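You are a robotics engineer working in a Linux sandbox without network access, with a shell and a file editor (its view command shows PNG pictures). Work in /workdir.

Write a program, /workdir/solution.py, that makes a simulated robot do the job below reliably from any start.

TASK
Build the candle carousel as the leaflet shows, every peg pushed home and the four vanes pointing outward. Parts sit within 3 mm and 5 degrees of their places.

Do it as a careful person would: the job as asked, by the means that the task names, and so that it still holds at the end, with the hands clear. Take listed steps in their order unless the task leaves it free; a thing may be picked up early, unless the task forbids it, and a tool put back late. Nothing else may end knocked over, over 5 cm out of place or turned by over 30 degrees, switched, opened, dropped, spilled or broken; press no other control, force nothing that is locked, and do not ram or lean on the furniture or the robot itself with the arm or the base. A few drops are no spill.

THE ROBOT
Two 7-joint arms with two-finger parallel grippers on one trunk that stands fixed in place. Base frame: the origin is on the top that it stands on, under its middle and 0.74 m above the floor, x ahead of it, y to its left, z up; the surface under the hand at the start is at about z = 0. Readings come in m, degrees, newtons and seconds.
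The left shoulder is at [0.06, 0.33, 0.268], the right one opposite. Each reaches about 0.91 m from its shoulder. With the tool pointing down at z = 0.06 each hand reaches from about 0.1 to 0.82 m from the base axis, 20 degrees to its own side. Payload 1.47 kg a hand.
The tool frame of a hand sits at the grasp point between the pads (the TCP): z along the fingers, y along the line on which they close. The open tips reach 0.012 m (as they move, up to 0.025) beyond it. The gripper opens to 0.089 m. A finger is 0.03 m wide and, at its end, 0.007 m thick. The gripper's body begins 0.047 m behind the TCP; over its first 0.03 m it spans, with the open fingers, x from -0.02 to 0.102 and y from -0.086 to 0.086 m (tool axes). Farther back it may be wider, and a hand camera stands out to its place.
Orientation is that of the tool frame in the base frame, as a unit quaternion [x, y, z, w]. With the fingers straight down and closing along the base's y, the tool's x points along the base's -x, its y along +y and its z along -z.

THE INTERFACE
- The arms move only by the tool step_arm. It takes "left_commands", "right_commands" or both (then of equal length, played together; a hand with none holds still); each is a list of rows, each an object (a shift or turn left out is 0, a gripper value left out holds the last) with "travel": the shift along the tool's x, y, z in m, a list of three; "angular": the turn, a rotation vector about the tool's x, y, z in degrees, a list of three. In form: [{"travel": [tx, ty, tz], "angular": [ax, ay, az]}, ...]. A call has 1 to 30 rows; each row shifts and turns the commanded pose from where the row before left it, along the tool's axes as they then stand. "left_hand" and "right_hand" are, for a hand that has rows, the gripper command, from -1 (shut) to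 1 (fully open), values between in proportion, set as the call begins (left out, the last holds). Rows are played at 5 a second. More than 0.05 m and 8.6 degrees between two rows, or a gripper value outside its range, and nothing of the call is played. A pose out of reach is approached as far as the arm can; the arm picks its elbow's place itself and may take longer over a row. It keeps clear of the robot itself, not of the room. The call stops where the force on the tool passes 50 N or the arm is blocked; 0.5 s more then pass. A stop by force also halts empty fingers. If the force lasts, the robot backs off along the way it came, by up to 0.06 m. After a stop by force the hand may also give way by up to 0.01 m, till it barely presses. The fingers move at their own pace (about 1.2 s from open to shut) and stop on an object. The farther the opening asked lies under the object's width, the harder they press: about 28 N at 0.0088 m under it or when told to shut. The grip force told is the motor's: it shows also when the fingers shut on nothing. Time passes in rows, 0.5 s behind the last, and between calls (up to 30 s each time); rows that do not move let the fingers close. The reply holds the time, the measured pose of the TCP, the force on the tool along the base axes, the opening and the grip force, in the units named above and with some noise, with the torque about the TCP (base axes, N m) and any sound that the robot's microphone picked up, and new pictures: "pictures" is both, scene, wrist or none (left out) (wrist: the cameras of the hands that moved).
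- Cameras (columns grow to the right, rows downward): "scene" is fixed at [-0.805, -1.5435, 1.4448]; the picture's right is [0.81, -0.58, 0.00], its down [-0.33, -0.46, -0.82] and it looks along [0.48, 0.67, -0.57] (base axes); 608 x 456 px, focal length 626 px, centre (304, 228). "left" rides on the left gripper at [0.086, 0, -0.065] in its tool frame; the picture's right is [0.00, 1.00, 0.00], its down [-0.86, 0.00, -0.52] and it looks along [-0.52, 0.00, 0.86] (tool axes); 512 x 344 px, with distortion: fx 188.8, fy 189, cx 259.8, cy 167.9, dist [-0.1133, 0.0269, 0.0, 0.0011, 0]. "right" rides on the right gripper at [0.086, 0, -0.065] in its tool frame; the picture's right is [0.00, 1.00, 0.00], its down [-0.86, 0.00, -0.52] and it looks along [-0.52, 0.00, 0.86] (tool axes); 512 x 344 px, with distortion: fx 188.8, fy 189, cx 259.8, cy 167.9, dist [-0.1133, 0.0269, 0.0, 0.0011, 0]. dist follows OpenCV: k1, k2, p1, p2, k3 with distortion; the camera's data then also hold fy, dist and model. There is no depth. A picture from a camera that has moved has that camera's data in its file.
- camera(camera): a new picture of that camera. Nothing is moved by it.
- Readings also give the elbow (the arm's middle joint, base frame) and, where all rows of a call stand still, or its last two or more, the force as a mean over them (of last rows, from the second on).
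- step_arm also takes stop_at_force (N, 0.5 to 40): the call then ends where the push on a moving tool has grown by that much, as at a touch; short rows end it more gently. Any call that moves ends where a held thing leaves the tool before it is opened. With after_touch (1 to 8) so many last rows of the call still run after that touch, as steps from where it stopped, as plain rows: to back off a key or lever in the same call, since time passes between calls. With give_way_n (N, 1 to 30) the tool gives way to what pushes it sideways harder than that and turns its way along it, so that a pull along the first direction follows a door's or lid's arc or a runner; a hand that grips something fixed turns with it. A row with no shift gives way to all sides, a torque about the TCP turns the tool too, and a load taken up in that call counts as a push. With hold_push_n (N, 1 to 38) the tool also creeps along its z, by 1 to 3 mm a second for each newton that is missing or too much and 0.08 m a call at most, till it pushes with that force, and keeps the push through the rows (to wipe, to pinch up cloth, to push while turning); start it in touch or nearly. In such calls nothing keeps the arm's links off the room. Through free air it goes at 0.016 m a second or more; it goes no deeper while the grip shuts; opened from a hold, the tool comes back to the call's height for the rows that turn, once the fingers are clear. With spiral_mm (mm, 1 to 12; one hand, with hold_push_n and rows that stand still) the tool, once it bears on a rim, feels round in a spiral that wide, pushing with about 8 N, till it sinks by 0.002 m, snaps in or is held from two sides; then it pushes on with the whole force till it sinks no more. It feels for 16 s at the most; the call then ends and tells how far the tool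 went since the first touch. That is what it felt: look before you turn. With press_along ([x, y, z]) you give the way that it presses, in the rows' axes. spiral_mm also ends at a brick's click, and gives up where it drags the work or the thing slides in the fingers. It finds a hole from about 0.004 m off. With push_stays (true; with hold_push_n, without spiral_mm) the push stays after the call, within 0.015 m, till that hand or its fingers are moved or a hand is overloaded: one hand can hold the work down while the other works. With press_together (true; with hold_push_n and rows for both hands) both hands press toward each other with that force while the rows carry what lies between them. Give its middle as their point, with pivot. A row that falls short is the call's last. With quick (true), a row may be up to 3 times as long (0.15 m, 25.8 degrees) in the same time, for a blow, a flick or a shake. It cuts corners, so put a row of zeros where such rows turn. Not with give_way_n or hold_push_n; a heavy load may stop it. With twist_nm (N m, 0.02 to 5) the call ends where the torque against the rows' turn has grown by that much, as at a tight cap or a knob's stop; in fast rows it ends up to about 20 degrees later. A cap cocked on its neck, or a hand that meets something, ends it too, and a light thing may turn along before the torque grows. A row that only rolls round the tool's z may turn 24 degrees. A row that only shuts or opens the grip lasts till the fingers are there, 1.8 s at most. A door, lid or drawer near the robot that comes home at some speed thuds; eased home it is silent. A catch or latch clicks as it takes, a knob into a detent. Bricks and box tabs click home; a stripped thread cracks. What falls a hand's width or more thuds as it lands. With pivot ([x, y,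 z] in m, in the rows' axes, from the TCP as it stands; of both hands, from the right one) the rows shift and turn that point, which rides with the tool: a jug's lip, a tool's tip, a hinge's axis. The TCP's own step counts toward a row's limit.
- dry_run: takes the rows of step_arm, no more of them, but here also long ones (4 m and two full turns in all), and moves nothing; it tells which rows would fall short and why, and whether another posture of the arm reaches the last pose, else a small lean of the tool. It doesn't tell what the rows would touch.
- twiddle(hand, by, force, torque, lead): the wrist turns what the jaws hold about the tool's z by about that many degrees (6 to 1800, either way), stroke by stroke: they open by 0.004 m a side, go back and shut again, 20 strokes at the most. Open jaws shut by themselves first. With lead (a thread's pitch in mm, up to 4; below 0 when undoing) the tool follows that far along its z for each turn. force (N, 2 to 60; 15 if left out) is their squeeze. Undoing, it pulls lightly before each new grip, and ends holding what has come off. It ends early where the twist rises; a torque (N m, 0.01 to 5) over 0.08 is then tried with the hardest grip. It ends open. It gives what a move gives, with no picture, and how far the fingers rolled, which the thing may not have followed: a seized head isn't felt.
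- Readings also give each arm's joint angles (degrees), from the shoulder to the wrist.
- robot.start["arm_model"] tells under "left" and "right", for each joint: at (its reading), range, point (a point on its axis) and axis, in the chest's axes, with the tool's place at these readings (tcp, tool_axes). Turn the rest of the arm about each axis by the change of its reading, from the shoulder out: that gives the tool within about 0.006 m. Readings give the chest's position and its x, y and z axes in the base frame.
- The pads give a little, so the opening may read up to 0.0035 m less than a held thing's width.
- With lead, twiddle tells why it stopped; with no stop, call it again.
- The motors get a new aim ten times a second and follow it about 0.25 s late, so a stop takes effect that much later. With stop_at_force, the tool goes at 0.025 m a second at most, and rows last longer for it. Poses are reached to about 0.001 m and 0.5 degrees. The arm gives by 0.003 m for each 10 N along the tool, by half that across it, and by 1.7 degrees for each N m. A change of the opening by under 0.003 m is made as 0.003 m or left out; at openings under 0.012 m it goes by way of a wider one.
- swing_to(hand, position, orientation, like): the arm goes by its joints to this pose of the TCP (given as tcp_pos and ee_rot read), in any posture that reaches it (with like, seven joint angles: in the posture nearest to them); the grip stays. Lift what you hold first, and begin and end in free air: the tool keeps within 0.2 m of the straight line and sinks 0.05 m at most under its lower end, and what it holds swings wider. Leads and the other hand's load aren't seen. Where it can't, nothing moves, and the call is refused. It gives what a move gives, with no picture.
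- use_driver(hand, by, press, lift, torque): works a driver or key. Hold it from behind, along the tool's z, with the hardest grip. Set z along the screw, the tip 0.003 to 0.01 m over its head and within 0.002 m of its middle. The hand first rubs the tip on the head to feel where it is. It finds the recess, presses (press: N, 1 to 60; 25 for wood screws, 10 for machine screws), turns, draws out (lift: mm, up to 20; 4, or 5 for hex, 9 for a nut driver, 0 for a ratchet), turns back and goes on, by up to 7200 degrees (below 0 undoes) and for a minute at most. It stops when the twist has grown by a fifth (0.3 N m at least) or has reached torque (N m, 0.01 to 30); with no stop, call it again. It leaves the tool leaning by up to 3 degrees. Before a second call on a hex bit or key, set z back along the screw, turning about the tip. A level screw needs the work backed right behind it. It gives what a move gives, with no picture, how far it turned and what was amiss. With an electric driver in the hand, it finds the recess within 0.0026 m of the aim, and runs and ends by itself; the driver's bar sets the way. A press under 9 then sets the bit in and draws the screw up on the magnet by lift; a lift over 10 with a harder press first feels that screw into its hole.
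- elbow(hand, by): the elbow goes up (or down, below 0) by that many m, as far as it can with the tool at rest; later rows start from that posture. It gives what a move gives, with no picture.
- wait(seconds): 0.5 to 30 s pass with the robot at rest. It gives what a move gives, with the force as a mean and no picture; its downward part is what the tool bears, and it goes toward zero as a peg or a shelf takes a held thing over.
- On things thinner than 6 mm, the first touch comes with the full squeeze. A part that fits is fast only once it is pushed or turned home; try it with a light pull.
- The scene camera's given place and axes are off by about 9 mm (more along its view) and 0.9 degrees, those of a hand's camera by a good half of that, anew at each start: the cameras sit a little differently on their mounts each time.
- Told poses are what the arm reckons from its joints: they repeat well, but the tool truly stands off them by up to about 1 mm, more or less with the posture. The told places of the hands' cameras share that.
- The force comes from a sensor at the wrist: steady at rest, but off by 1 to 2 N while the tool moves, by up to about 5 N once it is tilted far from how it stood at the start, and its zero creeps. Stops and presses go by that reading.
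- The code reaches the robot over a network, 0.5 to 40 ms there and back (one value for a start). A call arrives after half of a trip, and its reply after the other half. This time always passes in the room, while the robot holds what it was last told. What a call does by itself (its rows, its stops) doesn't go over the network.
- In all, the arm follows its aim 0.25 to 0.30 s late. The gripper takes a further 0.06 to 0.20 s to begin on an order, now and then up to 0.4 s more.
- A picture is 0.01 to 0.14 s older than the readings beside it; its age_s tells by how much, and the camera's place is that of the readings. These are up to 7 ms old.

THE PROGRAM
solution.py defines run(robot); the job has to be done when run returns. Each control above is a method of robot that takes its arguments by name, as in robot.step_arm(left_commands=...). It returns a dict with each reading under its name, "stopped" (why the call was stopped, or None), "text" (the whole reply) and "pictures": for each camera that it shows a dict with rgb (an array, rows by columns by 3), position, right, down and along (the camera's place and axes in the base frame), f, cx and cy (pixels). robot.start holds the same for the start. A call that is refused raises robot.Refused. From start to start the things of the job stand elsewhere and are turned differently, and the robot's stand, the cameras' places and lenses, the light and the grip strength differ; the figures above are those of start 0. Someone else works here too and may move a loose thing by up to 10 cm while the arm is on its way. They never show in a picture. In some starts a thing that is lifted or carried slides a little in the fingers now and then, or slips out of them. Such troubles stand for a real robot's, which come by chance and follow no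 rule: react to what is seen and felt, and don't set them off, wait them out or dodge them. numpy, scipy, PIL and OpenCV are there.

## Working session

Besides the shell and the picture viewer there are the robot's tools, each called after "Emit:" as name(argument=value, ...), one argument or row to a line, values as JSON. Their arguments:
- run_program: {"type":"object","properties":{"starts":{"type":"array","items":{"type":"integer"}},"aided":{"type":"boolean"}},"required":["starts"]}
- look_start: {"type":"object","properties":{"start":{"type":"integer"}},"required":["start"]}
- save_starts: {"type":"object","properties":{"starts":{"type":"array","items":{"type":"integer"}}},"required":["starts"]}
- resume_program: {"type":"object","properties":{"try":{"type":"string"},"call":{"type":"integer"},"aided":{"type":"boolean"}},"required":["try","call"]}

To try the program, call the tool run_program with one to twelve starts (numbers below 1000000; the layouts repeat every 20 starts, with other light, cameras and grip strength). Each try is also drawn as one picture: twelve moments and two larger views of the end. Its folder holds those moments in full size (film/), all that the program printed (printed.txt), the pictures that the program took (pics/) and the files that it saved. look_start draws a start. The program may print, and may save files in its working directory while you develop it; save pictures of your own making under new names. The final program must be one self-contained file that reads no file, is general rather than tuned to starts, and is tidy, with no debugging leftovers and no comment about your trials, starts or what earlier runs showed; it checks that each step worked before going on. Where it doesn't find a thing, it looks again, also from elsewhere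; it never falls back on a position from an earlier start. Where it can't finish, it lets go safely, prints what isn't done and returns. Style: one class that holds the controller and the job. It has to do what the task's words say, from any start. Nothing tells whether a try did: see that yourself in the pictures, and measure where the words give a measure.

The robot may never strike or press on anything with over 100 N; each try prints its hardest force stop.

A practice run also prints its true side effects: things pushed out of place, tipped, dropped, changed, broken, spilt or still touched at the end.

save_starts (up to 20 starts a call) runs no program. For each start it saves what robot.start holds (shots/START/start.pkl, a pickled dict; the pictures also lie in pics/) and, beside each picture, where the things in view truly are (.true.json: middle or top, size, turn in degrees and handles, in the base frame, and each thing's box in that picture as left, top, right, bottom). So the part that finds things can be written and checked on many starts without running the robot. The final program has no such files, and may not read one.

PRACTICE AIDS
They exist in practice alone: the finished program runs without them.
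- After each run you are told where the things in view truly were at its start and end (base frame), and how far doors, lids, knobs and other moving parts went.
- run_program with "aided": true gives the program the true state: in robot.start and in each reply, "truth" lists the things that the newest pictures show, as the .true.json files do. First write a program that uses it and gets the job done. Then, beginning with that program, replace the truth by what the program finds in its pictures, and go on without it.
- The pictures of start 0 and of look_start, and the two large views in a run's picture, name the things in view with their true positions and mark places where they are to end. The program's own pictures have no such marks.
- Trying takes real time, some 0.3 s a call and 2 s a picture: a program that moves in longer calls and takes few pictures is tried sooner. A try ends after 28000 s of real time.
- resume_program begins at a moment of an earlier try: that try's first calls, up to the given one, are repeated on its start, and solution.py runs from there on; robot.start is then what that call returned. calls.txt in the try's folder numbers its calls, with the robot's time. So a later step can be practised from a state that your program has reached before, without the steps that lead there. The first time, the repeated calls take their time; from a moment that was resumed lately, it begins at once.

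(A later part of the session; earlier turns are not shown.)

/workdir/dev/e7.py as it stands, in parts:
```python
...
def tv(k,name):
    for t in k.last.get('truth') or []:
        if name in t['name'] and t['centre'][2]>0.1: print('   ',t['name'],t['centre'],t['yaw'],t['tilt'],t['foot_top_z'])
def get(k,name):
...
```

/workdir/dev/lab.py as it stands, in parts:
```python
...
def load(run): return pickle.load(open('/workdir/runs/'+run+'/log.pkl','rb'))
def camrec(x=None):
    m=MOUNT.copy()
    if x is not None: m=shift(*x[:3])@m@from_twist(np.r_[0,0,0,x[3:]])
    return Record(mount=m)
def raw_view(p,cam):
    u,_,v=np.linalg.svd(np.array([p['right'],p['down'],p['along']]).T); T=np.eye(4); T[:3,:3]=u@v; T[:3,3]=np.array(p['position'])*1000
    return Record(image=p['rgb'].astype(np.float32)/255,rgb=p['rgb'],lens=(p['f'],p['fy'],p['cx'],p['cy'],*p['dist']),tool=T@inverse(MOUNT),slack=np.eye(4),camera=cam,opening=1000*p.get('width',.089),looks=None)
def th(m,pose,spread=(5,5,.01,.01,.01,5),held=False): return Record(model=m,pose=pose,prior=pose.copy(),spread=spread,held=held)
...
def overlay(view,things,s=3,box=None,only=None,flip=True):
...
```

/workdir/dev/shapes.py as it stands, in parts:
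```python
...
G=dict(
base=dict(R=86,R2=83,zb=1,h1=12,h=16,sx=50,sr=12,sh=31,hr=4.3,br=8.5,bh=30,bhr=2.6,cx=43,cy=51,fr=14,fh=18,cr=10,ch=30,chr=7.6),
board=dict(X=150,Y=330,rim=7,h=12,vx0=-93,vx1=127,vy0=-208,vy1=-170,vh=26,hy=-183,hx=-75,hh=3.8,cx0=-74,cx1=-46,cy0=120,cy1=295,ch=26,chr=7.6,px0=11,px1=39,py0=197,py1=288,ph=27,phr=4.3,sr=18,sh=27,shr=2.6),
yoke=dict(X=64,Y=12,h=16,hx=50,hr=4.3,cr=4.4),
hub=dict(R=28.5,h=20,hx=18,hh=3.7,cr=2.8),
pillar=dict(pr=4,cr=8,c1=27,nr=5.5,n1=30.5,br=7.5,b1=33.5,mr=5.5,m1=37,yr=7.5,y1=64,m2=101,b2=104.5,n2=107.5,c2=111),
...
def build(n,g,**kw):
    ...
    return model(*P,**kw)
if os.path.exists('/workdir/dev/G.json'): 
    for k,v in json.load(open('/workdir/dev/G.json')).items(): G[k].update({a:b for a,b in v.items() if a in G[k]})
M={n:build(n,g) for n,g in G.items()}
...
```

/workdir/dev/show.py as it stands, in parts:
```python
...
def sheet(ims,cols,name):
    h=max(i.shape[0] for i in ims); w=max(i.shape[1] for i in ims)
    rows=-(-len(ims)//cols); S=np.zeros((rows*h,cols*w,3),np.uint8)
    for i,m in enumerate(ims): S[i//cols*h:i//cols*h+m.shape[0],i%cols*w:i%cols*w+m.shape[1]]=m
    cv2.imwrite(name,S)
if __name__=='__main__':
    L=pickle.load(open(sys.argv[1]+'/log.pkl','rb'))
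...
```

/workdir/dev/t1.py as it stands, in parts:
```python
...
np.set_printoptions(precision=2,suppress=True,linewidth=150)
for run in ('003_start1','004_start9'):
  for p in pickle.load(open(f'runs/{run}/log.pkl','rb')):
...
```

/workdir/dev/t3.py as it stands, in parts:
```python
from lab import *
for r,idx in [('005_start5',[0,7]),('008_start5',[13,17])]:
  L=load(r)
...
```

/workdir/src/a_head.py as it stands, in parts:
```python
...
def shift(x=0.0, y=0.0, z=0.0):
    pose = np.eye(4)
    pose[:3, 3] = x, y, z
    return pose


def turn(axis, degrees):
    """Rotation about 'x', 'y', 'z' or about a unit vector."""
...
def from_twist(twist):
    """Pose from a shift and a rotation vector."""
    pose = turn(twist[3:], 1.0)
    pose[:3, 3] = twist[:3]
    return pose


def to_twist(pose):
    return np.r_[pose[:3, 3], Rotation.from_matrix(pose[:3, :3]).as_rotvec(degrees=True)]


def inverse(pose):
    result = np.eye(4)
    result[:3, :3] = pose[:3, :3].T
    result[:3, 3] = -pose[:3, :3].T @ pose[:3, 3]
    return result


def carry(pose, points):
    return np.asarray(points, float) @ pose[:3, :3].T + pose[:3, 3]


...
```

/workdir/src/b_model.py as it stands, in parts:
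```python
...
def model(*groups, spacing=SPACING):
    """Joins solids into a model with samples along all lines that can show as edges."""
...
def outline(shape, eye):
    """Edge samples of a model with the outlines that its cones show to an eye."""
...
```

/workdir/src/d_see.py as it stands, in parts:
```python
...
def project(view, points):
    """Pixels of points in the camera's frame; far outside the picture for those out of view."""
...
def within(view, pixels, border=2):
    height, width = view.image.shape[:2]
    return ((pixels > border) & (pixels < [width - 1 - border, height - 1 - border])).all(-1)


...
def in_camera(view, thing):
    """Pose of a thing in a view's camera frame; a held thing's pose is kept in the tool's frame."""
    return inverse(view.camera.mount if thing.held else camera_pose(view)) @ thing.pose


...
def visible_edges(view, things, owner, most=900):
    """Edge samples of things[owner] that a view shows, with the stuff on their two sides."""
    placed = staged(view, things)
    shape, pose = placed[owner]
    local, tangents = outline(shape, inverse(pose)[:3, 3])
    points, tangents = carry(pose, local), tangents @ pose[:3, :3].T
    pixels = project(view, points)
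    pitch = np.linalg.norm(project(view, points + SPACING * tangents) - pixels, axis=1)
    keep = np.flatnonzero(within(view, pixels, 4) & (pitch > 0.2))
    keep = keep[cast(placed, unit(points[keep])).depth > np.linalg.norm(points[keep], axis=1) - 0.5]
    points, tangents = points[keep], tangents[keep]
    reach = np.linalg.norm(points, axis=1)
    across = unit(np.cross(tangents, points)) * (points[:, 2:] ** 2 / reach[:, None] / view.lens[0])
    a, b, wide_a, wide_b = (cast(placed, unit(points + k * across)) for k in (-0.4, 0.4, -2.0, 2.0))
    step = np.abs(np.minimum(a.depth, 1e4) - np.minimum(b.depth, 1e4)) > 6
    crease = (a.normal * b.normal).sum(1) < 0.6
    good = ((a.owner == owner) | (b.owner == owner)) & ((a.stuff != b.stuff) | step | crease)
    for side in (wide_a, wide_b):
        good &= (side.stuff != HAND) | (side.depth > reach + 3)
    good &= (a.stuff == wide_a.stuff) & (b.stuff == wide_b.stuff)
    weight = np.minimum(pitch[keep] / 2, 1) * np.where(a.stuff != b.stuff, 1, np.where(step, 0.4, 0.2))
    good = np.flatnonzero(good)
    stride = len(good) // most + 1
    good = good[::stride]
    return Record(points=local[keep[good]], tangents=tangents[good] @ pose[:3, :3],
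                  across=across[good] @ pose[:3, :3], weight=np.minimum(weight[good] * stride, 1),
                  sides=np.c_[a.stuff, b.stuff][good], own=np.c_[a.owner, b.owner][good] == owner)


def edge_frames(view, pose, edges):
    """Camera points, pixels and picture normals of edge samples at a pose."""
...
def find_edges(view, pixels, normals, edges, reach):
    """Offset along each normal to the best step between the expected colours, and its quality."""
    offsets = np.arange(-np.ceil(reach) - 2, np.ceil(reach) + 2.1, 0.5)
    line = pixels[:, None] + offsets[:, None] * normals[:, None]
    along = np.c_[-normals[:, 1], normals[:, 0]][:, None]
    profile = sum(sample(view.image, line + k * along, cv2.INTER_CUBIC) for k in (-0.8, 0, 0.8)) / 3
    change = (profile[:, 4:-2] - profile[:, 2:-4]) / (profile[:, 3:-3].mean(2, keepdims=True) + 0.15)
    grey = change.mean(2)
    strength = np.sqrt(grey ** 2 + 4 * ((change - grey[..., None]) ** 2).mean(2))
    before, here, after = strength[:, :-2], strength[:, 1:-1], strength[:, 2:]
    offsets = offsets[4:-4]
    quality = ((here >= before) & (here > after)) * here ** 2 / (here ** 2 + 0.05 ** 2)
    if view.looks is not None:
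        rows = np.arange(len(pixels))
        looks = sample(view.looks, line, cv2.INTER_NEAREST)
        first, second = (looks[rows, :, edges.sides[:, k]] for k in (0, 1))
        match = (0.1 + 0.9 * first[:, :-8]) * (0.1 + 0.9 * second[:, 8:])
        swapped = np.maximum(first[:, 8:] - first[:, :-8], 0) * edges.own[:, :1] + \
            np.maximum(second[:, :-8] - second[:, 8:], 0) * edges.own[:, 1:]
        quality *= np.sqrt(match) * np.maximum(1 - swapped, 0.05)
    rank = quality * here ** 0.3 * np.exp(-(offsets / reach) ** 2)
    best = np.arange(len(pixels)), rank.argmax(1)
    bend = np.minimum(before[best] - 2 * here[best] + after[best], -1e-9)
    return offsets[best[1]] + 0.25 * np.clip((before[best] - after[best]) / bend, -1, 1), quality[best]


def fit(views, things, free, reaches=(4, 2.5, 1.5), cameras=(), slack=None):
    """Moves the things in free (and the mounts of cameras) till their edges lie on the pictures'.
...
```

```bash
cd /workdir; sed -i 's/    return Record(points=local\[keep\[good\]\], tangents/    return Record(index=keep[good], points=local[keep[good]], tangents/' src/d_see.py; cat > dev/refine.py <<'E'
from shapes import *
NAMES={'carousel base':'base','tree spindle':'spindle','turned pillar':'pillar','yoke bar':'yoke','rotor hub':'hub','wooden vane':'vane','carousel candle':'candle','parts board':'board'}
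MID=dict(base=(0,0,15.5),spindle=(0,0,90),pillar=(0,0,69),yoke=(0,0,8),hub=(0,0,10),vane=(44,0,2.5),candle=(0,0,37.5),board=(0,0,0))
def from_truth(t):
    n=NAMES.get(t['name'])
    if n is None or t['tilt']>8: return None
    c=np.array(t['centre'])*1000; yaw=t['yaw']; tilt=t['tilt']
    if n=='board': P=shift(c[0],c[1],0); sp=(.2,.2,.05,.01,.01,.05)
    elif n=='vane': P=shift(*c)@turn('z',yaw)@turn('y',tilt)@shift(*-np.array(MID[n])); sp=(1.5,1,1.5,2,.5,.5)
    else:
        P=shift(c[0],c[1],t['foot_top_z'][0]*1000)@turn('z',yaw); k=.3+tilt; L=np.radians(k)*MID[n][2]
        sp=(.3+L,.3+L,.3,k,k,.4)
        if n=='base': sp=(.2,.2,.05,.01,.01,.2)
    x=th(M[n],P,sp); x.name=n; return x
CAMS={('5','right'):[8.6,.25,-6.8,.1,.05,.6],('5','left'):[5.4,2.9,7.2,.27,-.2,-.07],('9','right'):[-11.8,-.67,10.1,.2,-.23,.46]}
def dataset(spec):
    cams={}; pool={}; V=[]
    for run,idx in spec:
        L=load(run); s=run.split('start')[1]
        for i in idx or range(len(L)):
            p=L[i]
            if (s,p['cam']) not in cams: cams[s,p['cam']]=camrec(CAMS.get((s,p['cam'])))
            v=raw_view(p,cams[s,p['cam']]); v.things=[]; v.tag=(run,i)
            for t in p['truth']:
                key=(s,t['name'],tuple(t['centre']),t.get('yaw'),t.get('tilt'))
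                if key not in pool: pool[key]=from_truth(t)
                if pool[key] is not None: v.things.append(pool[key])
            V.append(v)
    return V,list(cams.values()),[t for t in pool.values() if t is not None]
def refine(V,cams,things,params,reach,sig=2.0):
    slots=[(t,'pose',t.prior,t.spread) for t in things]+[(c,'mount',MOUNT,MOUNT_SPREAD) for c in cams]+[(v,'slack',np.eye(4),(.4,.4,.4,.08,.08,.08)) for v in V]
    col={id(s[0]):6*k for k,s in enumerate(slots)}; n0=6*len(slots); N=n0+len(params)
    st=np.r_[np.concatenate([np.asarray(s[3],float)**-2 for s in slots]),np.full(len(params),sig**-2)]
    H=np.diag(st); b=-st*np.r_[np.concatenate([to_twist(inverse(p)@getattr(h,k)) for h,k,p,_ in slots]),np.zeros(len(params))]
    for n in G: M[n]=build(n,G[n])
    alt={}
    for j,(n,a) in enumerate(params):
        for d in(.001,-.001):
            m=build(n,{**G[n],a:G[n][a]+d})
            if len(m.points)==len(M[n].points) and len(m.flanks)==len(M[n].flanks) and np.abs(m.points-M[n].points).max()<.1: alt.setdefault(n,[]).append((n0+j,m,d)); break
        else: print('no jac',n,a)
    for t in things: t.model=M[t.name]
    stat={}
    for v in V:
        for k,t in enumerate(v.things):
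            e=visible_edges(v,v.things,k,3000)
            if len(e.points)<5: continue
            pose=in_camera(v,t); pts,px,nr=edge_frames(v,pose,e); err,q=find_edges(v,px,nr,e,reach)
            slope=np.stack([((project(v,pts+.01*a)-px)*nr).sum(1)/.01 for a in np.eye(3)],1)
            fr=[(t,pose,1),(v.camera,np.eye(4),-1),(v,inverse(v.camera.mount),-1)]
            J=[s*np.c_[slope@f[:3,:3],np.radians(np.cross(pts-f[:3,3],slope)@f[:3,:3])] for _,f,s in fr]; ix=[col[id(f[0])]+np.arange(6) for f in fr]
            eye=inverse(pose)[:3,3]; n_all=len(outline(t.model,eye)[0])
            for j,m,d in alt.get(t.name,[]):
                o=outline(m,eye)[0]
                if len(o)!=n_all: continue
                J.append((((o[e.index]-e.points)@pose[:3,:3].T*slope).sum(1)/d)[:,None]); ix.append([j])
            J=np.hstack(J); ix=np.concatenate(ix); w=e.weight*q/(1+(err/(reach/2))**2)**2*np.minimum(1,200/pts[:,2])**2
            H[np.ix_(ix,ix)]+=J.T@(J*w[:,None]); b[ix]+=J.T@(w*err)
            stat[t.name]=stat.get(t.name,0)+np.array([e.weight@(q/(1+(err/.9)**4)),e.weight.sum(),w@err**2,w.sum()])
    x=np.linalg.solve(H,b)
    for (h,k,_,_),tw in zip(slots,x[:n0].reshape(-1,6)): setattr(h,k,getattr(h,k)@from_twist(tw))
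    for (n,a),d in zip(params,x[n0:]): G[n][a]=round(G[n][a]+float(np.clip(d,-1.5,1.5)),3)
    print(reach,{n:(round(s[0]/s[1],2),round((s[2]/s[3])**.5,2)) for n,s in stat.items()},flush=True)
SPEC=[('005_start5',[0,1,2,3,4,5,6,7,8,9,15,16,17,18,19,20]),('004_start9',[0,1,2,3,4,5,6,7,8,9,11,12]),('006_start5',None),('007_start5',None),('009_start5',None),('010_start5',[3,4,6,7,9,15,16,18,19,25,26])]
FIX={'base':['R'],'board':['X','Y','h','hy','hx'],'yoke':['X','Y','h','hx'],'hub':['R','h'],'spindle':['R'],'pillar':['cr'],'candle':['r'],'vane':[]}
if __name__=='__main__':
    V,cams,things=dataset(SPEC); params=[(n,a) for n in G for a in G[n] if a not in FIX[n]]
    for r in(5,3,3): refine(V,cams,things,[],r)
    for r in(5,4,4,3,3,2,2,1.5,1.5): refine(V,cams,things,params,r)
    for n in G: print(n,{a:round(b,1) for a,b in G[n].items()})
    for c in cams: print(to_twist(c.mount@inverse(MOUNT))[3:],c.mount[:3,3]-MOUNT[:3,3])
    json.dump(G,open('G.json','w')); pickle.dump((V,cams,things),open('/tmp/ref.pkl','wb'))
E
cd dev; time timeout 550 python3 refine.py 2>&1 | sed 's/np.float64//g'
```

```text
Traceback (most recent call last):
  File "/workdir/dev/refine.py", line 67, in <module>
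    V,cams,things=dataset(SPEC); params=[(n,a) for n in G for a in G[n] if a not in FIX[n]]
                  ~~~~~~~^^^^^^
  File "/workdir/dev/refine.py", line 24, in dataset
    for t in p['truth']:
             ~^^^^^^^^^
TypeError: 'NoneType' object is not iterable
real	0m0.517s
user	0m0.286s
sys	0m0.138s
```

```bash
cd /workdir/dev; python3 - <<'E'
s=open('refine.py').read()
s=s.replace("for t in p['truth']:","for t in p['truth'] or start_truth(s):")
s=s.replace("def dataset(spec):","""def start_truth(s):
    out={}
    for c in ('scene','left','right'):
        for t in json.load(open(f'/workdir/shots/{s}/pics/000_{c}.true.json'))['things']: out[(t['name'],tuple(t['centre']))]=t
    return list(out.values())
def dataset(spec):""")
open('refine.py','w').write(s)
E
time timeout 550 python3 refine.py 2>&1 | sed 's/np.float64//g'
```

```text
5 {'base': ((0.37), (1.2)), 'spindle': ((0.43), (1.09)), 'pillar': ((0.33), (1.27)), 'yoke': ((0.39), (1.06)), 'hub': ((0.46), (1.0)), 'vane': ((0.41), (1.14)), 'candle': ((0.37), (1.12)), 'board': ((0.38), (1.21))}
3 {'base': ((0.5), (0.73)), 'spindle': ((0.59), (0.64)), 'pillar': ((0.56), (0.62)), 'yoke': ((0.56), (0.56)), 'hub': ((0.65), (0.53)), 'vane': ((0.57), (0.64)), 'candle': ((0.59), (0.55)), 'board': ((0.57), (0.63))}
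3 {'base': ((0.53), (0.7)), 'spindle': ((0.63), (0.59)), 'pillar': ((0.59), (0.59)), 'yoke': ((0.57), (0.54)), 'hub': ((0.66), (0.52)), 'vane': ((0.59), (0.6)), 'candle': ((0.6), (0.55)), 'board': ((0.63), (0.54))}
5 {'base': ((0.49), (0.96)), 'spindle': ((0.6), (0.81)), 'pillar': ((0.58), (0.83)), 'yoke': ((0.55), (0.78)), 'hub': ((0.66), (0.69)), 'vane': ((0.58), (0.8)), 'candle': ((0.57), (0.82)), 'board': ((0.63), (0.72))}
4 {'base': ((0.56), (0.75)), 'spindle': ((0.68), (0.62)), 'pillar': ((0.64), (0.61)), 'yoke': ((0.59), (0.63)), 'hub': ((0.72), (0.52)), 'vane': ((0.71), (0.51)), 'candle': ((0.63), (0.63)), 'board': ((0.69), (0.53))}
4 {'base': ((0.58), (0.72)), 'spindle': ((0.69), (0.61)), 'pillar': ((0.66), (0.59)), 'yoke': ((0.59), (0.62)), 'hub': ((0.73), (0.51)), 'vane': ((0.73), (0.47)), 'candle': ((0.64), (0.61)), 'board': ((0.7), (0.51))}
3 {'base': ((0.63), (0.58)), 'spindle': ((0.71), (0.5)), 'pillar': ((0.68), (0.47)), 'yoke': ((0.61), (0.51)), 'hub': ((0.74), (0.43)), 'vane': ((0.76), (0.38)), 'candle': ((0.67), (0.49)), 'board': ((0.72), (0.41))}
3 {'base': ((0.64), (0.56)), 'spindle': ((0.72), (0.5)), 'pillar': ((0.68), (0.47)), 'yoke': ((0.61), (0.51)), 'hub': ((0.74), (0.43)), 'vane': ((0.77), (0.37)), 'candle': ((0.67), (0.48)), 'board': ((0.73), (0.4))}
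2 {'base': ((0.67), (0.44)), 'spindle': ((0.73), (0.39)), 'pillar': ((0.69), (0.36)), 'yoke': ((0.63), (0.4)), 'hub': ((0.74), (0.34)), 'vane': ((0.78), (0.3)), 'candle': ((0.68), (0.37)), 'board': ((0.74), (0.32))}
2 {'base': ((0.67), (0.43)), 'spindle': ((0.73), (0.39)), 'pillar': ((0.69), (0.36)), 'yoke': ((0.63), (0.39)), 'hub': ((0.74), (0.34)), 'vane': ((0.78), (0.29)), 'candle': ((0.68), (0.37)), 'board': ((0.74), (0.31))}
1.5 {'base': ((0.67), (0.36)), 'spindle': ((0.74), (0.33)), 'pillar': ((0.69), (0.31)), 'yoke': ((0.63), (0.33)), 'hub': ((0.74), (0.3)), 'vane': ((0.78), (0.25)), 'candle': ((0.67), (0.32)), 'board': ((0.74), (0.26))}
1.5 {'base': ((0.67), (0.36)), 'spindle': ((0.74), (0.33)), 'pillar': ((0.69), (0.31)), 'yoke': ((0.63), (0.32)), 'hub': ((0.73), (0.3)), 'vane': ((0.77), (0.25)), 'candle': ((0.66), (0.32)), 'board': ((0.73), (0.26))}
base {'R': 86, 'R2': 82.0, 'zb': 2.5, 'h1': 10.2, 'h': 16.3, 'sx': 50.2, 'sr': 12.0, 'sh': 30.8, 'hr': 3.7, 'br': 9.2, 'bh': 27.9, 'bhr': 2.1, 'cx': 43.9, 'cy': 52.1, 'fr': 13.6, 'fh': 19.4, 'cr': 10.2, 'ch': 30.5, 'chr': 6.7}
board {'X': 150, 'Y': 330, 'rim': 7.7, 'h': 12, 'vx0': -95.3, 'vx1': 125.5, 'vy0': -209.2, 'vy1': -171.1, 'vh': 27.0, 'hy': -183, 'hx': -75, 'hh': 3.3, 'cx0': -74.9, 'cx1': -45.3, 'cy0': 120.4, 'cy1': 294.6, 'ch': 23.7, 'chr': 7.2, 'px0': 10.0, 'px1': 40.3, 'py0': 195.8, 'py1': 285.4, 'ph': 26.8, 'phr': 3.7, 'sr': 19.9, 'sh': 27.9, 'shr': 2.1}
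yoke {'X': 64, 'Y': 12, 'h': 16, 'hx': 50, 'hr': 3.0, 'cr': 3.6}
hub {'R': 28.5, 'h': 20, 'hx': 18.0, 'hh': 3.3, 'cr': 2.1}
pillar {'pr': 3.9, 'cr': 8, 'c1': 25.3, 'nr': 5.4, 'n1': 32.3, 'br': 7.6, 'b1': 32.9, 'mr': 5.7, 'm1': 38.3, 'yr': 8.1, 'y1': 66.5, 'm2': 101.9, 'b2': 105.1, 'n2': 109.3, 'c2': 113.4}
spindle {'pr': 1.8, 'd0': 15.8, 'd1': 21.2, 'R': 29, 'rr': 3.7, 'sh': 154.7, 'tr': 2.0, 'tx': 19.0, 't0': 26.0, 't1': 59.8, 'trr': 7.4}
candle {'r': 7, 'h': 69.2, 'r2': 2.5, 'h2': 75.2}
vane {'x0': -4.1, 'x1': 31.5, 'w': 6.1, 'h': 11.2, 'p': 3.3, 'pl': 12.0, 'roll': 27.5, 'bz': 5.7, 't': 0.0, 'rw': 8.6, 'ax': 80.9, 'aw': 23.0, 'bx': 87.0, 'bw': 21.1, 'cx': 90.9, 'cw': 11.9, 'dx': 94.0}
[-0.39  0.07  0.47] [ 9.22 -0.03 -7.7 ]
[0.16 0.34 0.02] [3.84 3.47 2.9 ]
[-0.04  0.04  0.47] [-11.5   -0.55  10.02]
[ 0.06  0.18 -0.07] [-1.71 -0.46  4.88]
real	2m28.376s
user	2m27.690s
sys	0m0.596s
```

```bash
cd /workdir/dev; cat > t4.py <<'E'
from refine import *
V,cams,things=pickle.load(open('/tmp/ref.pkl','rb'))
def big(name,n,size=500):
    c=[]
    for v in V:
        for k,t in enumerate(v.things):
            if t.name==name:
                P=in_camera(v,t); d=np.linalg.norm(carry(P,t.model.middle)); px=project(v,carry(P,t.model.middle)[None])
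                if within(v,px,40)[0]: c.append((d,len(c),v,t))
    c.sort(); out=[]; seen=[]
    for d,_,v,t in c:
        eye=inverse(in_camera(v,t))[:3,3]
        if any(np.linalg.norm(eye-e)<70 for e in seen): continue
        seen.append(eye); e=visible_edges(v,v.things,[k for k,o in enumerate(v.things) if o is t][0])
        if len(e.points)<30: continue
        px=project(v,carry(in_camera(v,t),t.model.points)); px=px[within(v,px)]; lo,hi=px.min(0)-6,px.max(0)+6; s=int(max(2,min(10,size/max(hi-lo)))); box=(*np.maximum(lo,0),*hi)
        a=overlay(v,v.things,s,box,[t]); b=overlay(v,[],s,box); out+=[b,a]
        if len(out)>=2*n: break
    return out
ims=[]
for a in sys.argv[2:]: ims+=big(a,int(sys.argv[1]))
sheet(ims,4,'../pics/a.png')
E
timeout 100 python3 t4.py 6 vane
```

```text
(no output)
```

View /workdir/pics/a.png

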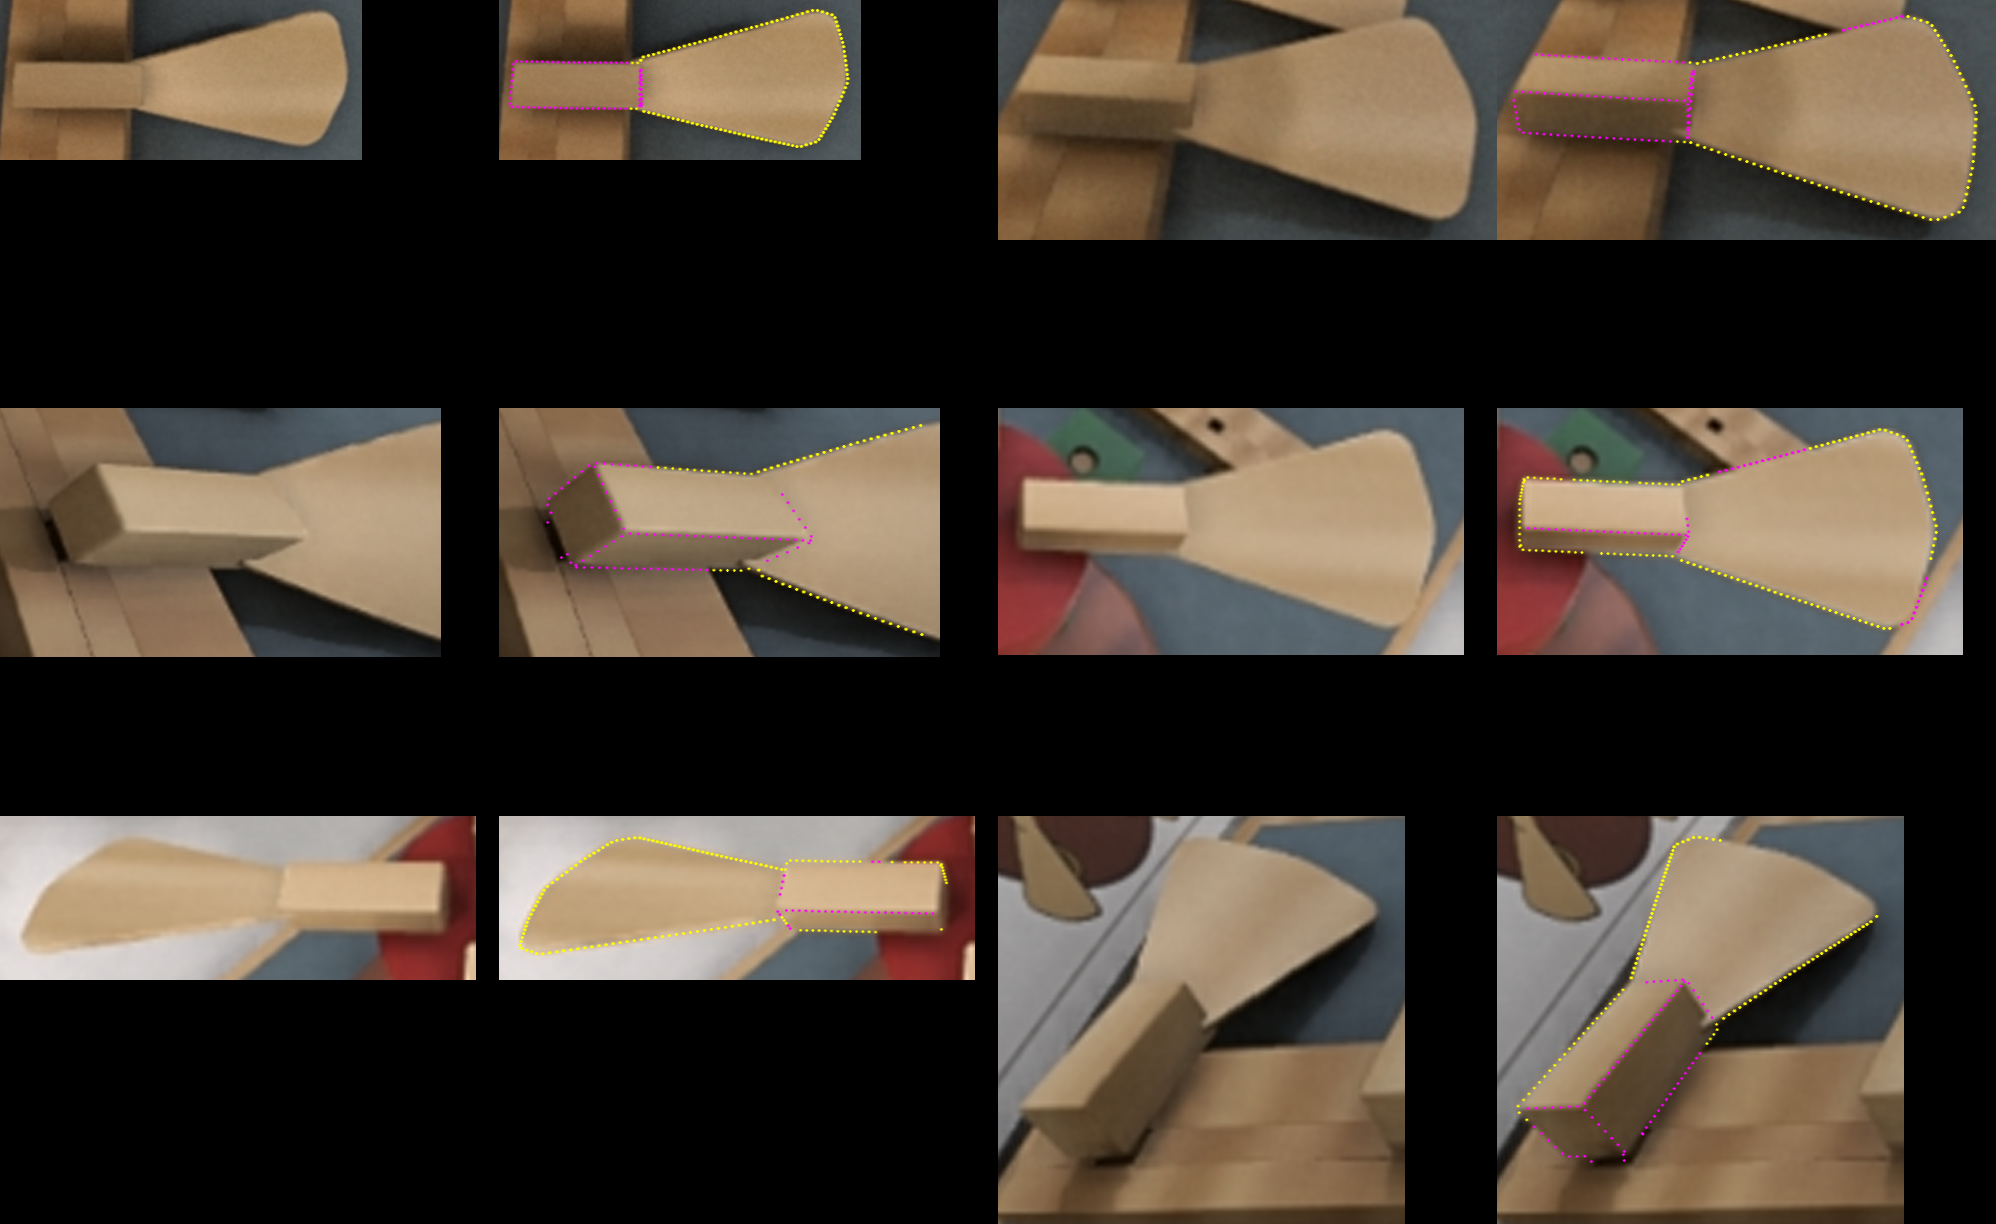

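```bash
cd /workdir/dev; timeout 100 python3 t4.py 2 base yoke spindle pillar candle hub
```

```text
(no output)
```

View /workdir/pics/a.png

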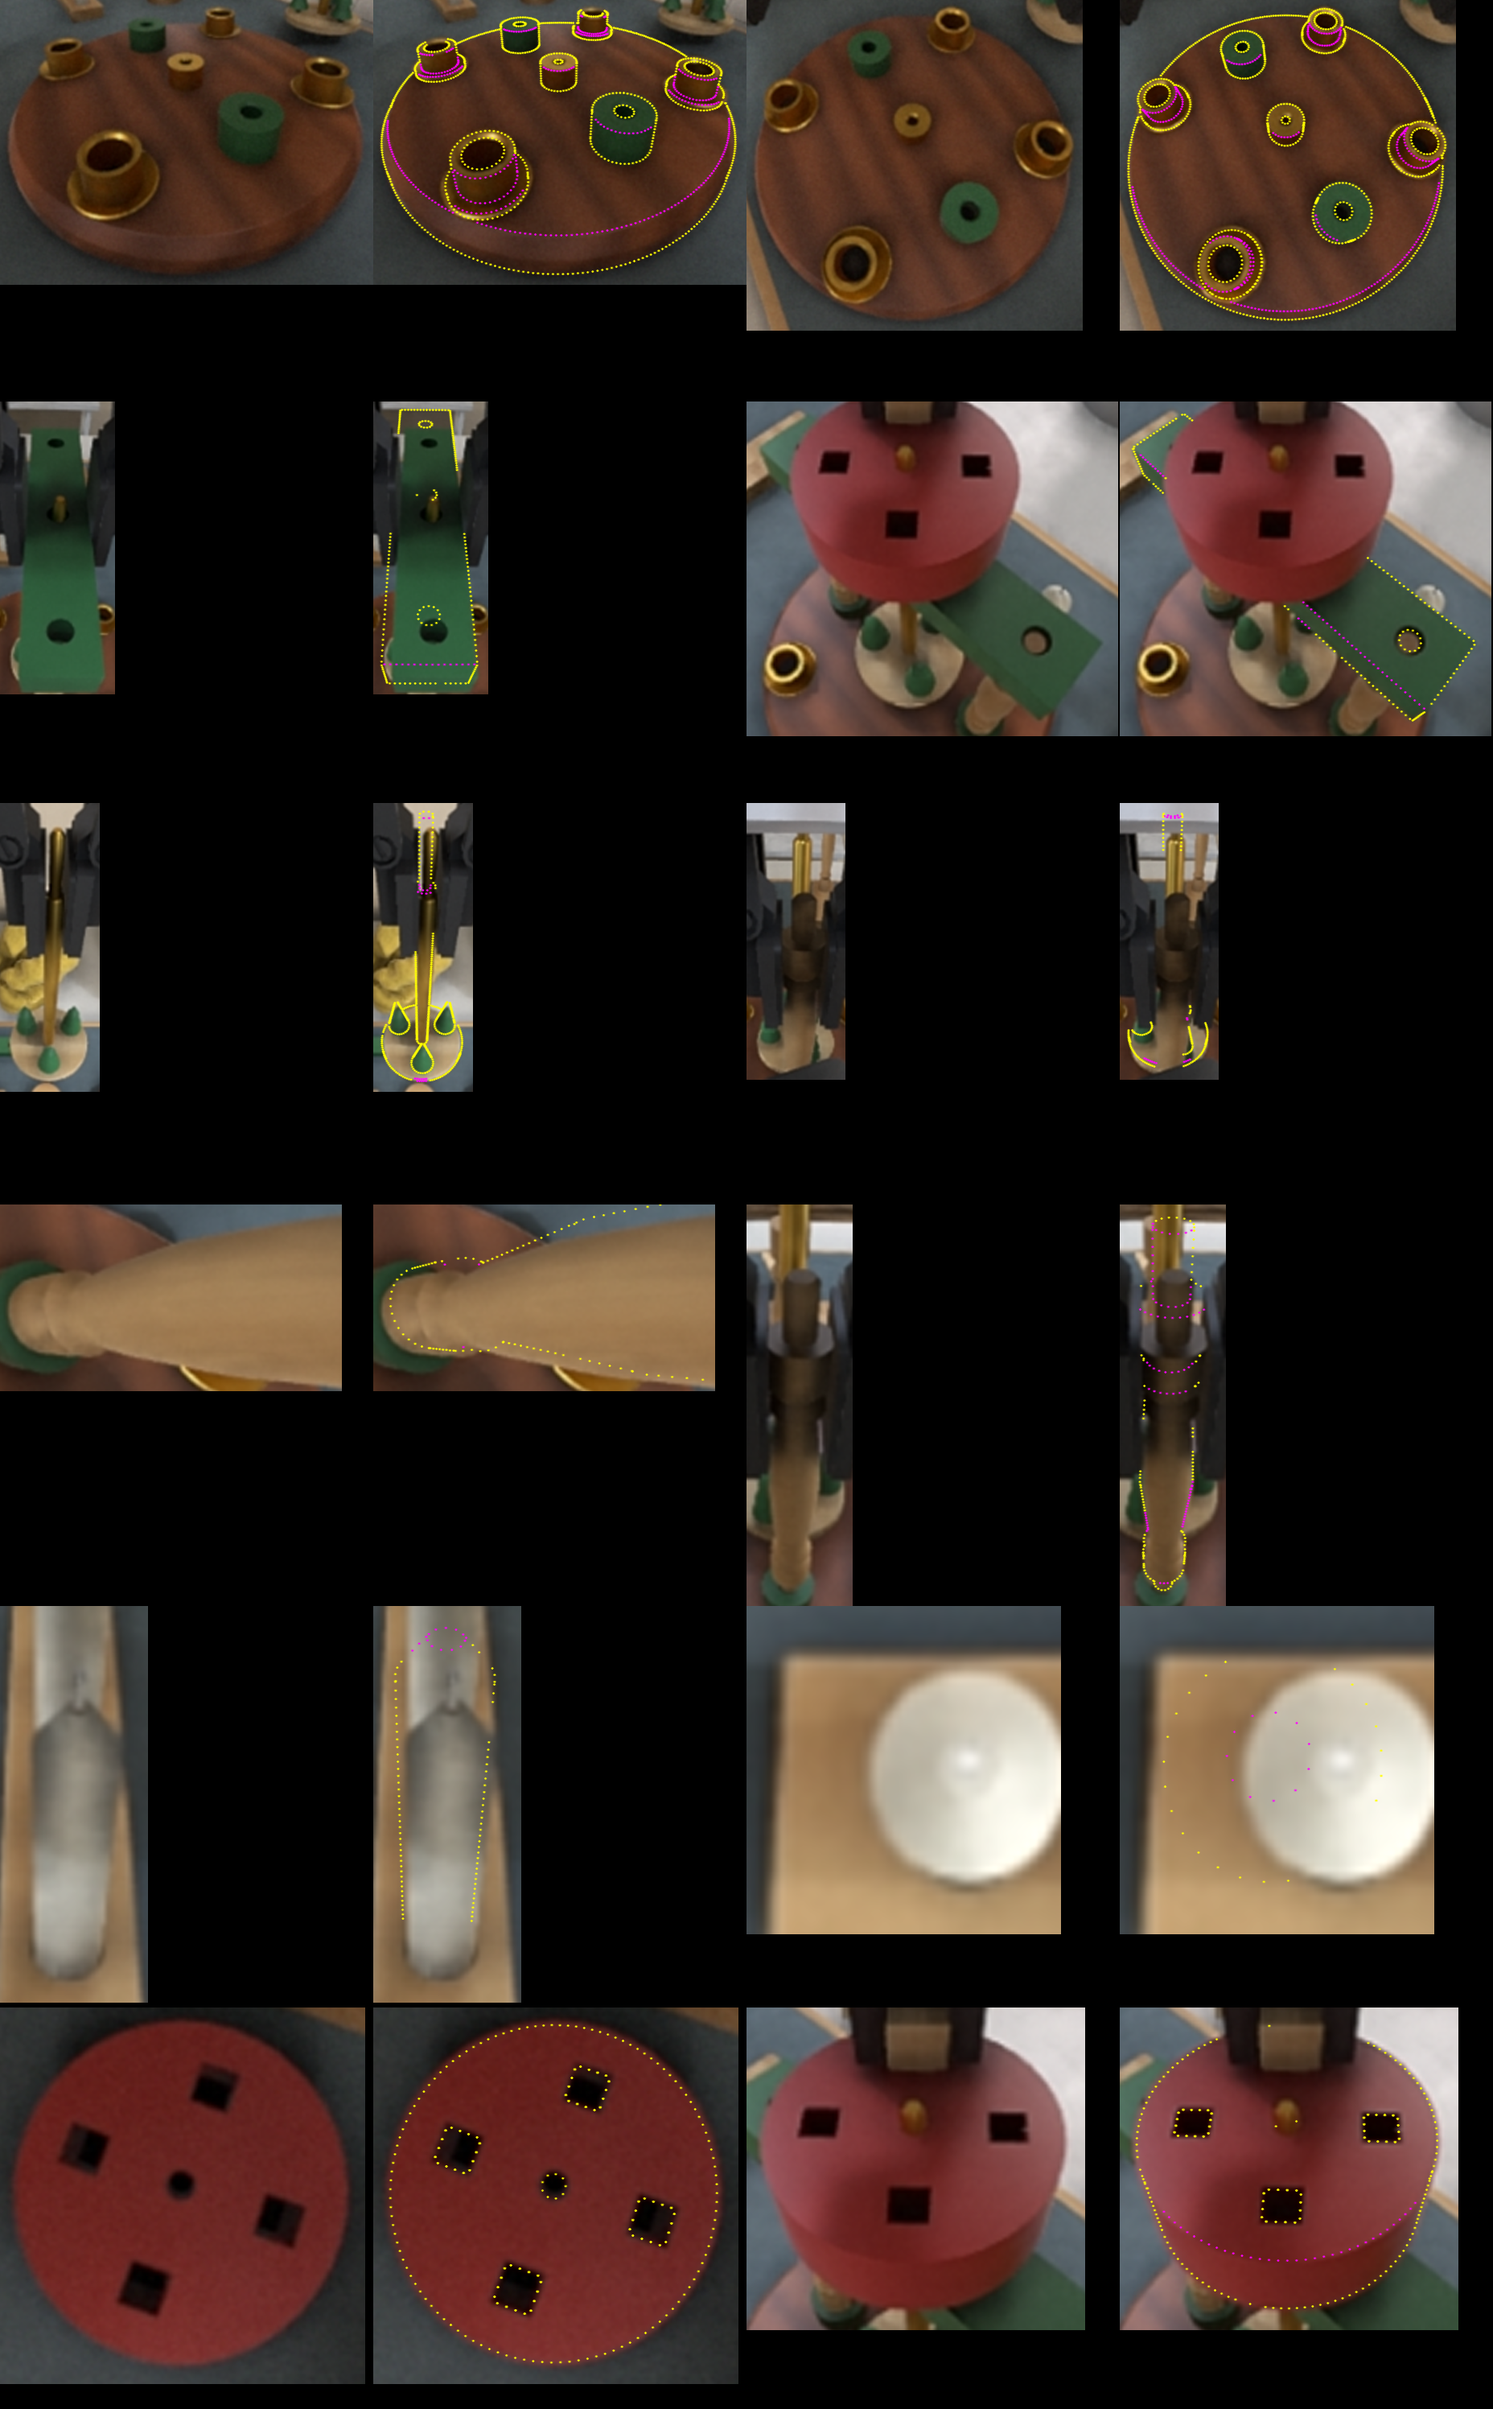

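```bash
cd /workdir; python3 - <<'E'
s=open('src/d_see.py').read()
s=s.replace("""    change = (profile[:, 4:-2] - profile[:, 2:-4]) / (profile[:, 3:-3].mean(2, keepdims=True) + 0.15)
""","""    change = profile[:, 4:-2] - profile[:, 2:-4]
""")
s=s.replace("""    quality = ((here >= before) & (here > after)) * here ** 2 / (here ** 2 + 0.05 ** 2)
""","""    contrast = here / (profile[:, 4:-4].mean(2) + 0.15)
    quality = ((here >= before) & (here > after)) * contrast ** 2 / (contrast ** 2 + 0.05 ** 2)
""")
s=s.replace("rank = quality * here ** 0.3","rank = quality * contrast ** 0.3")
open('src/d_see.py','w').write(s)
g=__import__('json').load(open('dev/G.json')); g['vane']['t']=0.8; __import__('json').dump(g,open('dev/G.json','w'))
E
cd dev; cat > t5.py <<'E'
from refine import *
for run,idx in [('005_start5',[15,16,17,18,19,20]),('006_start5',[0,1,3,5,8,9,11,12,15,16,18,19]),('005_start5',[0,1,2,3,4,5]),('005_start5',[6,7,8,9])]:
  for df in (0,-3,3):
    V,cams,things=dataset([(run,idx)])
    for v in V: v.lens=(v.lens[0]+df,v.lens[1]+df,*v.lens[2:])
    T=[t for t in things if t.name in('board','base','hub')]
    for v in V: v.things=[t for t in v.things if t.name!='spindle']
    T=[t for t in things if t.name in('board','base','hub')]
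    fit(V,T,T,(6,4,3,2,1.5),cams,None)
    c=cams[0]; print(run,df,to_twist(c.mount@inverse(MOUNT))[3:],c.mount[:3,3]-MOUNT[:3,3],[(t.name,round(t.score,2)) for t in T])
L=load('005_start5')
for i in (0,2,4,15,17,19,21):
    p=L[i]; v=raw_view(p,None); T=np.eye(4); T[:3,:3]=p['R']; T[:3,3]=p['tcp']*1000; print(i,to_twist(inverse(T)@v.tool),p['f'],p['cx'])
E
timeout 300 python3 t5.py| sed 's/np.float64//g'
```

```text
005_start5 0 [ 0.73  0.11 -0.14] [ 5.74  5.65 -4.86] [('base', (0.83)), ('hub', (0.9)), ('board', (0.81))]
005_start5 -3 [ 0.72  0.28 -0.14] [ 1.92  5.52 -0.24] [('base', (0.82)), ('hub', (0.91)), ('board', (0.81))]
005_start5 3 [ 0.74 -0.05 -0.14] [ 9.58  5.76 -9.46] [('base', (0.83)), ('hub', (0.89)), ('board', (0.81))]
006_start5 0 [0.08 0.45 0.01] [2.64 2.14 1.18] [('base', (0.43)), ('hub', (0.69)), ('board', (0.41))]
006_start5 -3 [ 0.2  -0.09 -0.08] [ 4.03  3.   -1.08] [('base', (0.68)), ('hub', (0.79)), ('board', (0.66))]
006_start5 3 [-0.19  0.9   0.01] [ 4.15  1.71 -1.41] [('base', (0.39)), ('hub', (0.32)), ('board', (0.4))]
005_start5 0 [-0.31  0.17  0.58] [ 8.39  0.8  -7.97] [('base', (0.85)), ('hub', (0.92)), ('board', (0.84))]
005_start5 -3 [-0.32  0.33  0.56] [ 4.58  0.67 -3.32] [('base', (0.85)), ('hub', (0.92)), ('board', (0.83))]
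005_start5 3 [-0.29  0.01  0.59] [ 12.25   0.95 -12.67] [('base', (0.85)), ('hub', (0.92)), ('board', (0.84))]
005_start5 0 [-0.31  0.09  0.5 ] [ 9.54  0.72 -7.41] [('base', (0.83)), ('hub', (0.92)), ('board', (0.76))]
005_start5 -3 [-0.32  0.39  0.46] [ 6.97  0.64 -4.87] [('base', (0.81)), ('hub', (0.91)), ('board', (0.74))]
005_start5 3 [-0.35 -0.08  0.47] [ 11.76   0.45 -10.09] [('base', (0.82)), ('hub', (0.92)), ('board', (0.69))]
0 [-0.87 -0.12 -0.13  0.01 -0.01 -0.06] 188.8 259.8
2 [-0.06  1.51  0.11 -0.04 -0.04 -0.07] 188.8 259.8
4 [ 1.6   0.31  0.49 -0.    0.07 -0.  ] 188.8 259.8
15 [-0.3  -0.3   0.27 -0.05  0.02 -0.06] 188.8 259.8
17 [ 0.98 -0.31  0.67 -0.04  0.09  0.04] 188.8 259.8
19 [ 0.89  0.5   0.52 -0.03  0.08  0.05] 188.8 259.8
21 [ 0.77 -0.41  0.65 -0.04 -0.05  0.06] 188.8 259.8
```

```bash
cd /workdir/dev; python3 - <<'E'
s=open('refine.py').read()
s=s.replace("CAMS={('5','right'):[8.6,.25,-6.8,.1,.05,.6],('5','left'):[5.4,2.9,7.2,.27,-.2,-.07],","CAMS={('5','right'):[9,.7,-7.7,.1,.05,.6],('5','left'):[5.7,5.6,-4.9,.1,-.6,-.5],")
s=s.replace("    for r in(5,3,3): refine","    for r in(6,4,3,3): refine").replace("for r in(5,4,4,3,3,2,2,1.5,1.5)","for r in(4,3,3,2,2,1.5,1.5)")
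s=s.replace("'vane':[]","'vane':['t']").replace("[0,1,2,3,4,5,6,7,8,9,11,12]","[0,1,2,3,4,5,6,7,8]")
s=s.replace("print(to_twist(c.mount@inverse(MOUNT))[3:],c.mount[:3,3]-MOUNT[:3,3])","print(c.mount[:3,3]-MOUNT[:3,3],to_twist(inverse(MOUNT)@c.mount)[3:])")
open('refine.py','w').write(s)
E
time timeout 550 python3 refine.py 2>&1 | sed 's/np.float64//g' | tail -15; timeout 100 python3 t4.py 2 base yoke spindle pillar candle
```

```text
2 {'base': ((0.82), (0.35)), 'spindle': ((0.85), (0.31)), 'pillar': ((0.82), (0.26)), 'yoke': ((0.87), (0.25)), 'hub': ((0.93), (0.25)), 'vane': ((0.87), (0.24)), 'candle': ((0.83), (0.21)), 'board': ((0.87), (0.23))}
2 {'base': ((0.82), (0.34)), 'spindle': ((0.85), (0.3)), 'pillar': ((0.82), (0.25)), 'yoke': ((0.87), (0.25)), 'hub': ((0.92), (0.25)), 'vane': ((0.87), (0.24)), 'candle': ((0.83), (0.21)), 'board': ((0.87), (0.22))}
1.5 {'base': ((0.82), (0.29)), 'spindle': ((0.85), (0.26)), 'pillar': ((0.82), (0.23)), 'yoke': ((0.88), (0.21)), 'hub': ((0.92), (0.23)), 'vane': ((0.87), (0.21)), 'candle': ((0.83), (0.19)), 'board': ((0.87), (0.2))}
1.5 {'base': ((0.82), (0.29)), 'spindle': ((0.85), (0.26)), 'pillar': ((0.82), (0.23)), 'yoke': ((0.88), (0.21)), 'hub': ((0.92), (0.23)), 'vane': ((0.87), (0.21)), 'candle': ((0.83), (0.19)), 'board': ((0.87), (0.2))}
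base {'R': 86, 'R2': 82.0, 'zb': 2.7, 'h1': 10.0, 'h': 16.2, 'sx': 50.1, 'sr': 12.0, 'sh': 30.9, 'hr': 4.0, 'br': 9.0, 'bh': 28.0, 'bhr': 2.7, 'cx': 43.9, 'cy': 52.2, 'fr': 13.8, 'fh': 19.8, 'cr': 10.1, 'ch': 30.6, 'chr': 7.1}
board {'X': 150, 'Y': 330, 'rim': 7.5, 'h': 12, 'vx0': -95.2, 'vx1': 125.4, 'vy0': -209.3, 'vy1': -171.4, 'vh': 27.1, 'hy': -183, 'hx': -75, 'hh': 3.5, 'cx0': -75.2, 'cx1': -45.2, 'cy0': 120.3, 'cy1': 295.5, 'ch': 23.8, 'chr': 7.3, 'px0': 10.2, 'px1': 40.0, 'py0': 195.5, 'py1': 290.4, 'ph': 27.0, 'phr': 4.3, 'sr': 20.0, 'sh': 27.3, 'shr': 2.8}
yoke {'X': 64, 'Y': 12, 'h': 16, 'hx': 50, 'hr': 4.1, 'cr': 4.1}
hub {'R': 28.5, 'h': 20, 'hx': 18.0, 'hh': 3.5, 'cr': 2.3}
pillar {'pr': 3.9, 'cr': 8, 'c1': 25.0, 'nr': 5.5, 'n1': 32.4, 'br': 7.7, 'b1': 33.0, 'mr': 5.8, 'm1': 37.7, 'yr': 8.2, 'y1': 67.7, 'm2': 101.6, 'b2': 105.1, 'n2': 109.2, 'c2': 112.4}
spindle {'pr': 2.0, 'd0': 16.1, 'd1': 21.1, 'R': 29, 'rr': 3.9, 'sh': 154.7, 'tr': 2.2, 'tx': 19.0, 't0': 26.1, 't1': 60.3, 'trr': 7.7}
candle {'r': 7, 'h': 68.2, 'r2': 2.0, 'h2': 75.1}
vane {'x0': -4.0, 'x1': 31.5, 'w': 6.0, 'h': 11.2, 'p': 3.4, 'pl': 12.2, 'roll': 27.6, 'bz': 5.9, 't': 0.8, 'rw': 8.1, 'ax': 81.3, 'aw': 22.6, 'bx': 86.6, 'bw': 20.6, 'cx': 90.9, 'cw': 9.4, 'dx': 93.1}
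[ 9.03 -0.01 -7.91] [0.12 0.05 0.63]
[ 4.58  5.49 -5.29] [ 0.2  -0.41 -0.25]
[-11.53  -0.51  10.01] [ 0.05 -0.19  0.42]
real	2m20.150s
user	2m19.352s
sys	0m0.487s
```

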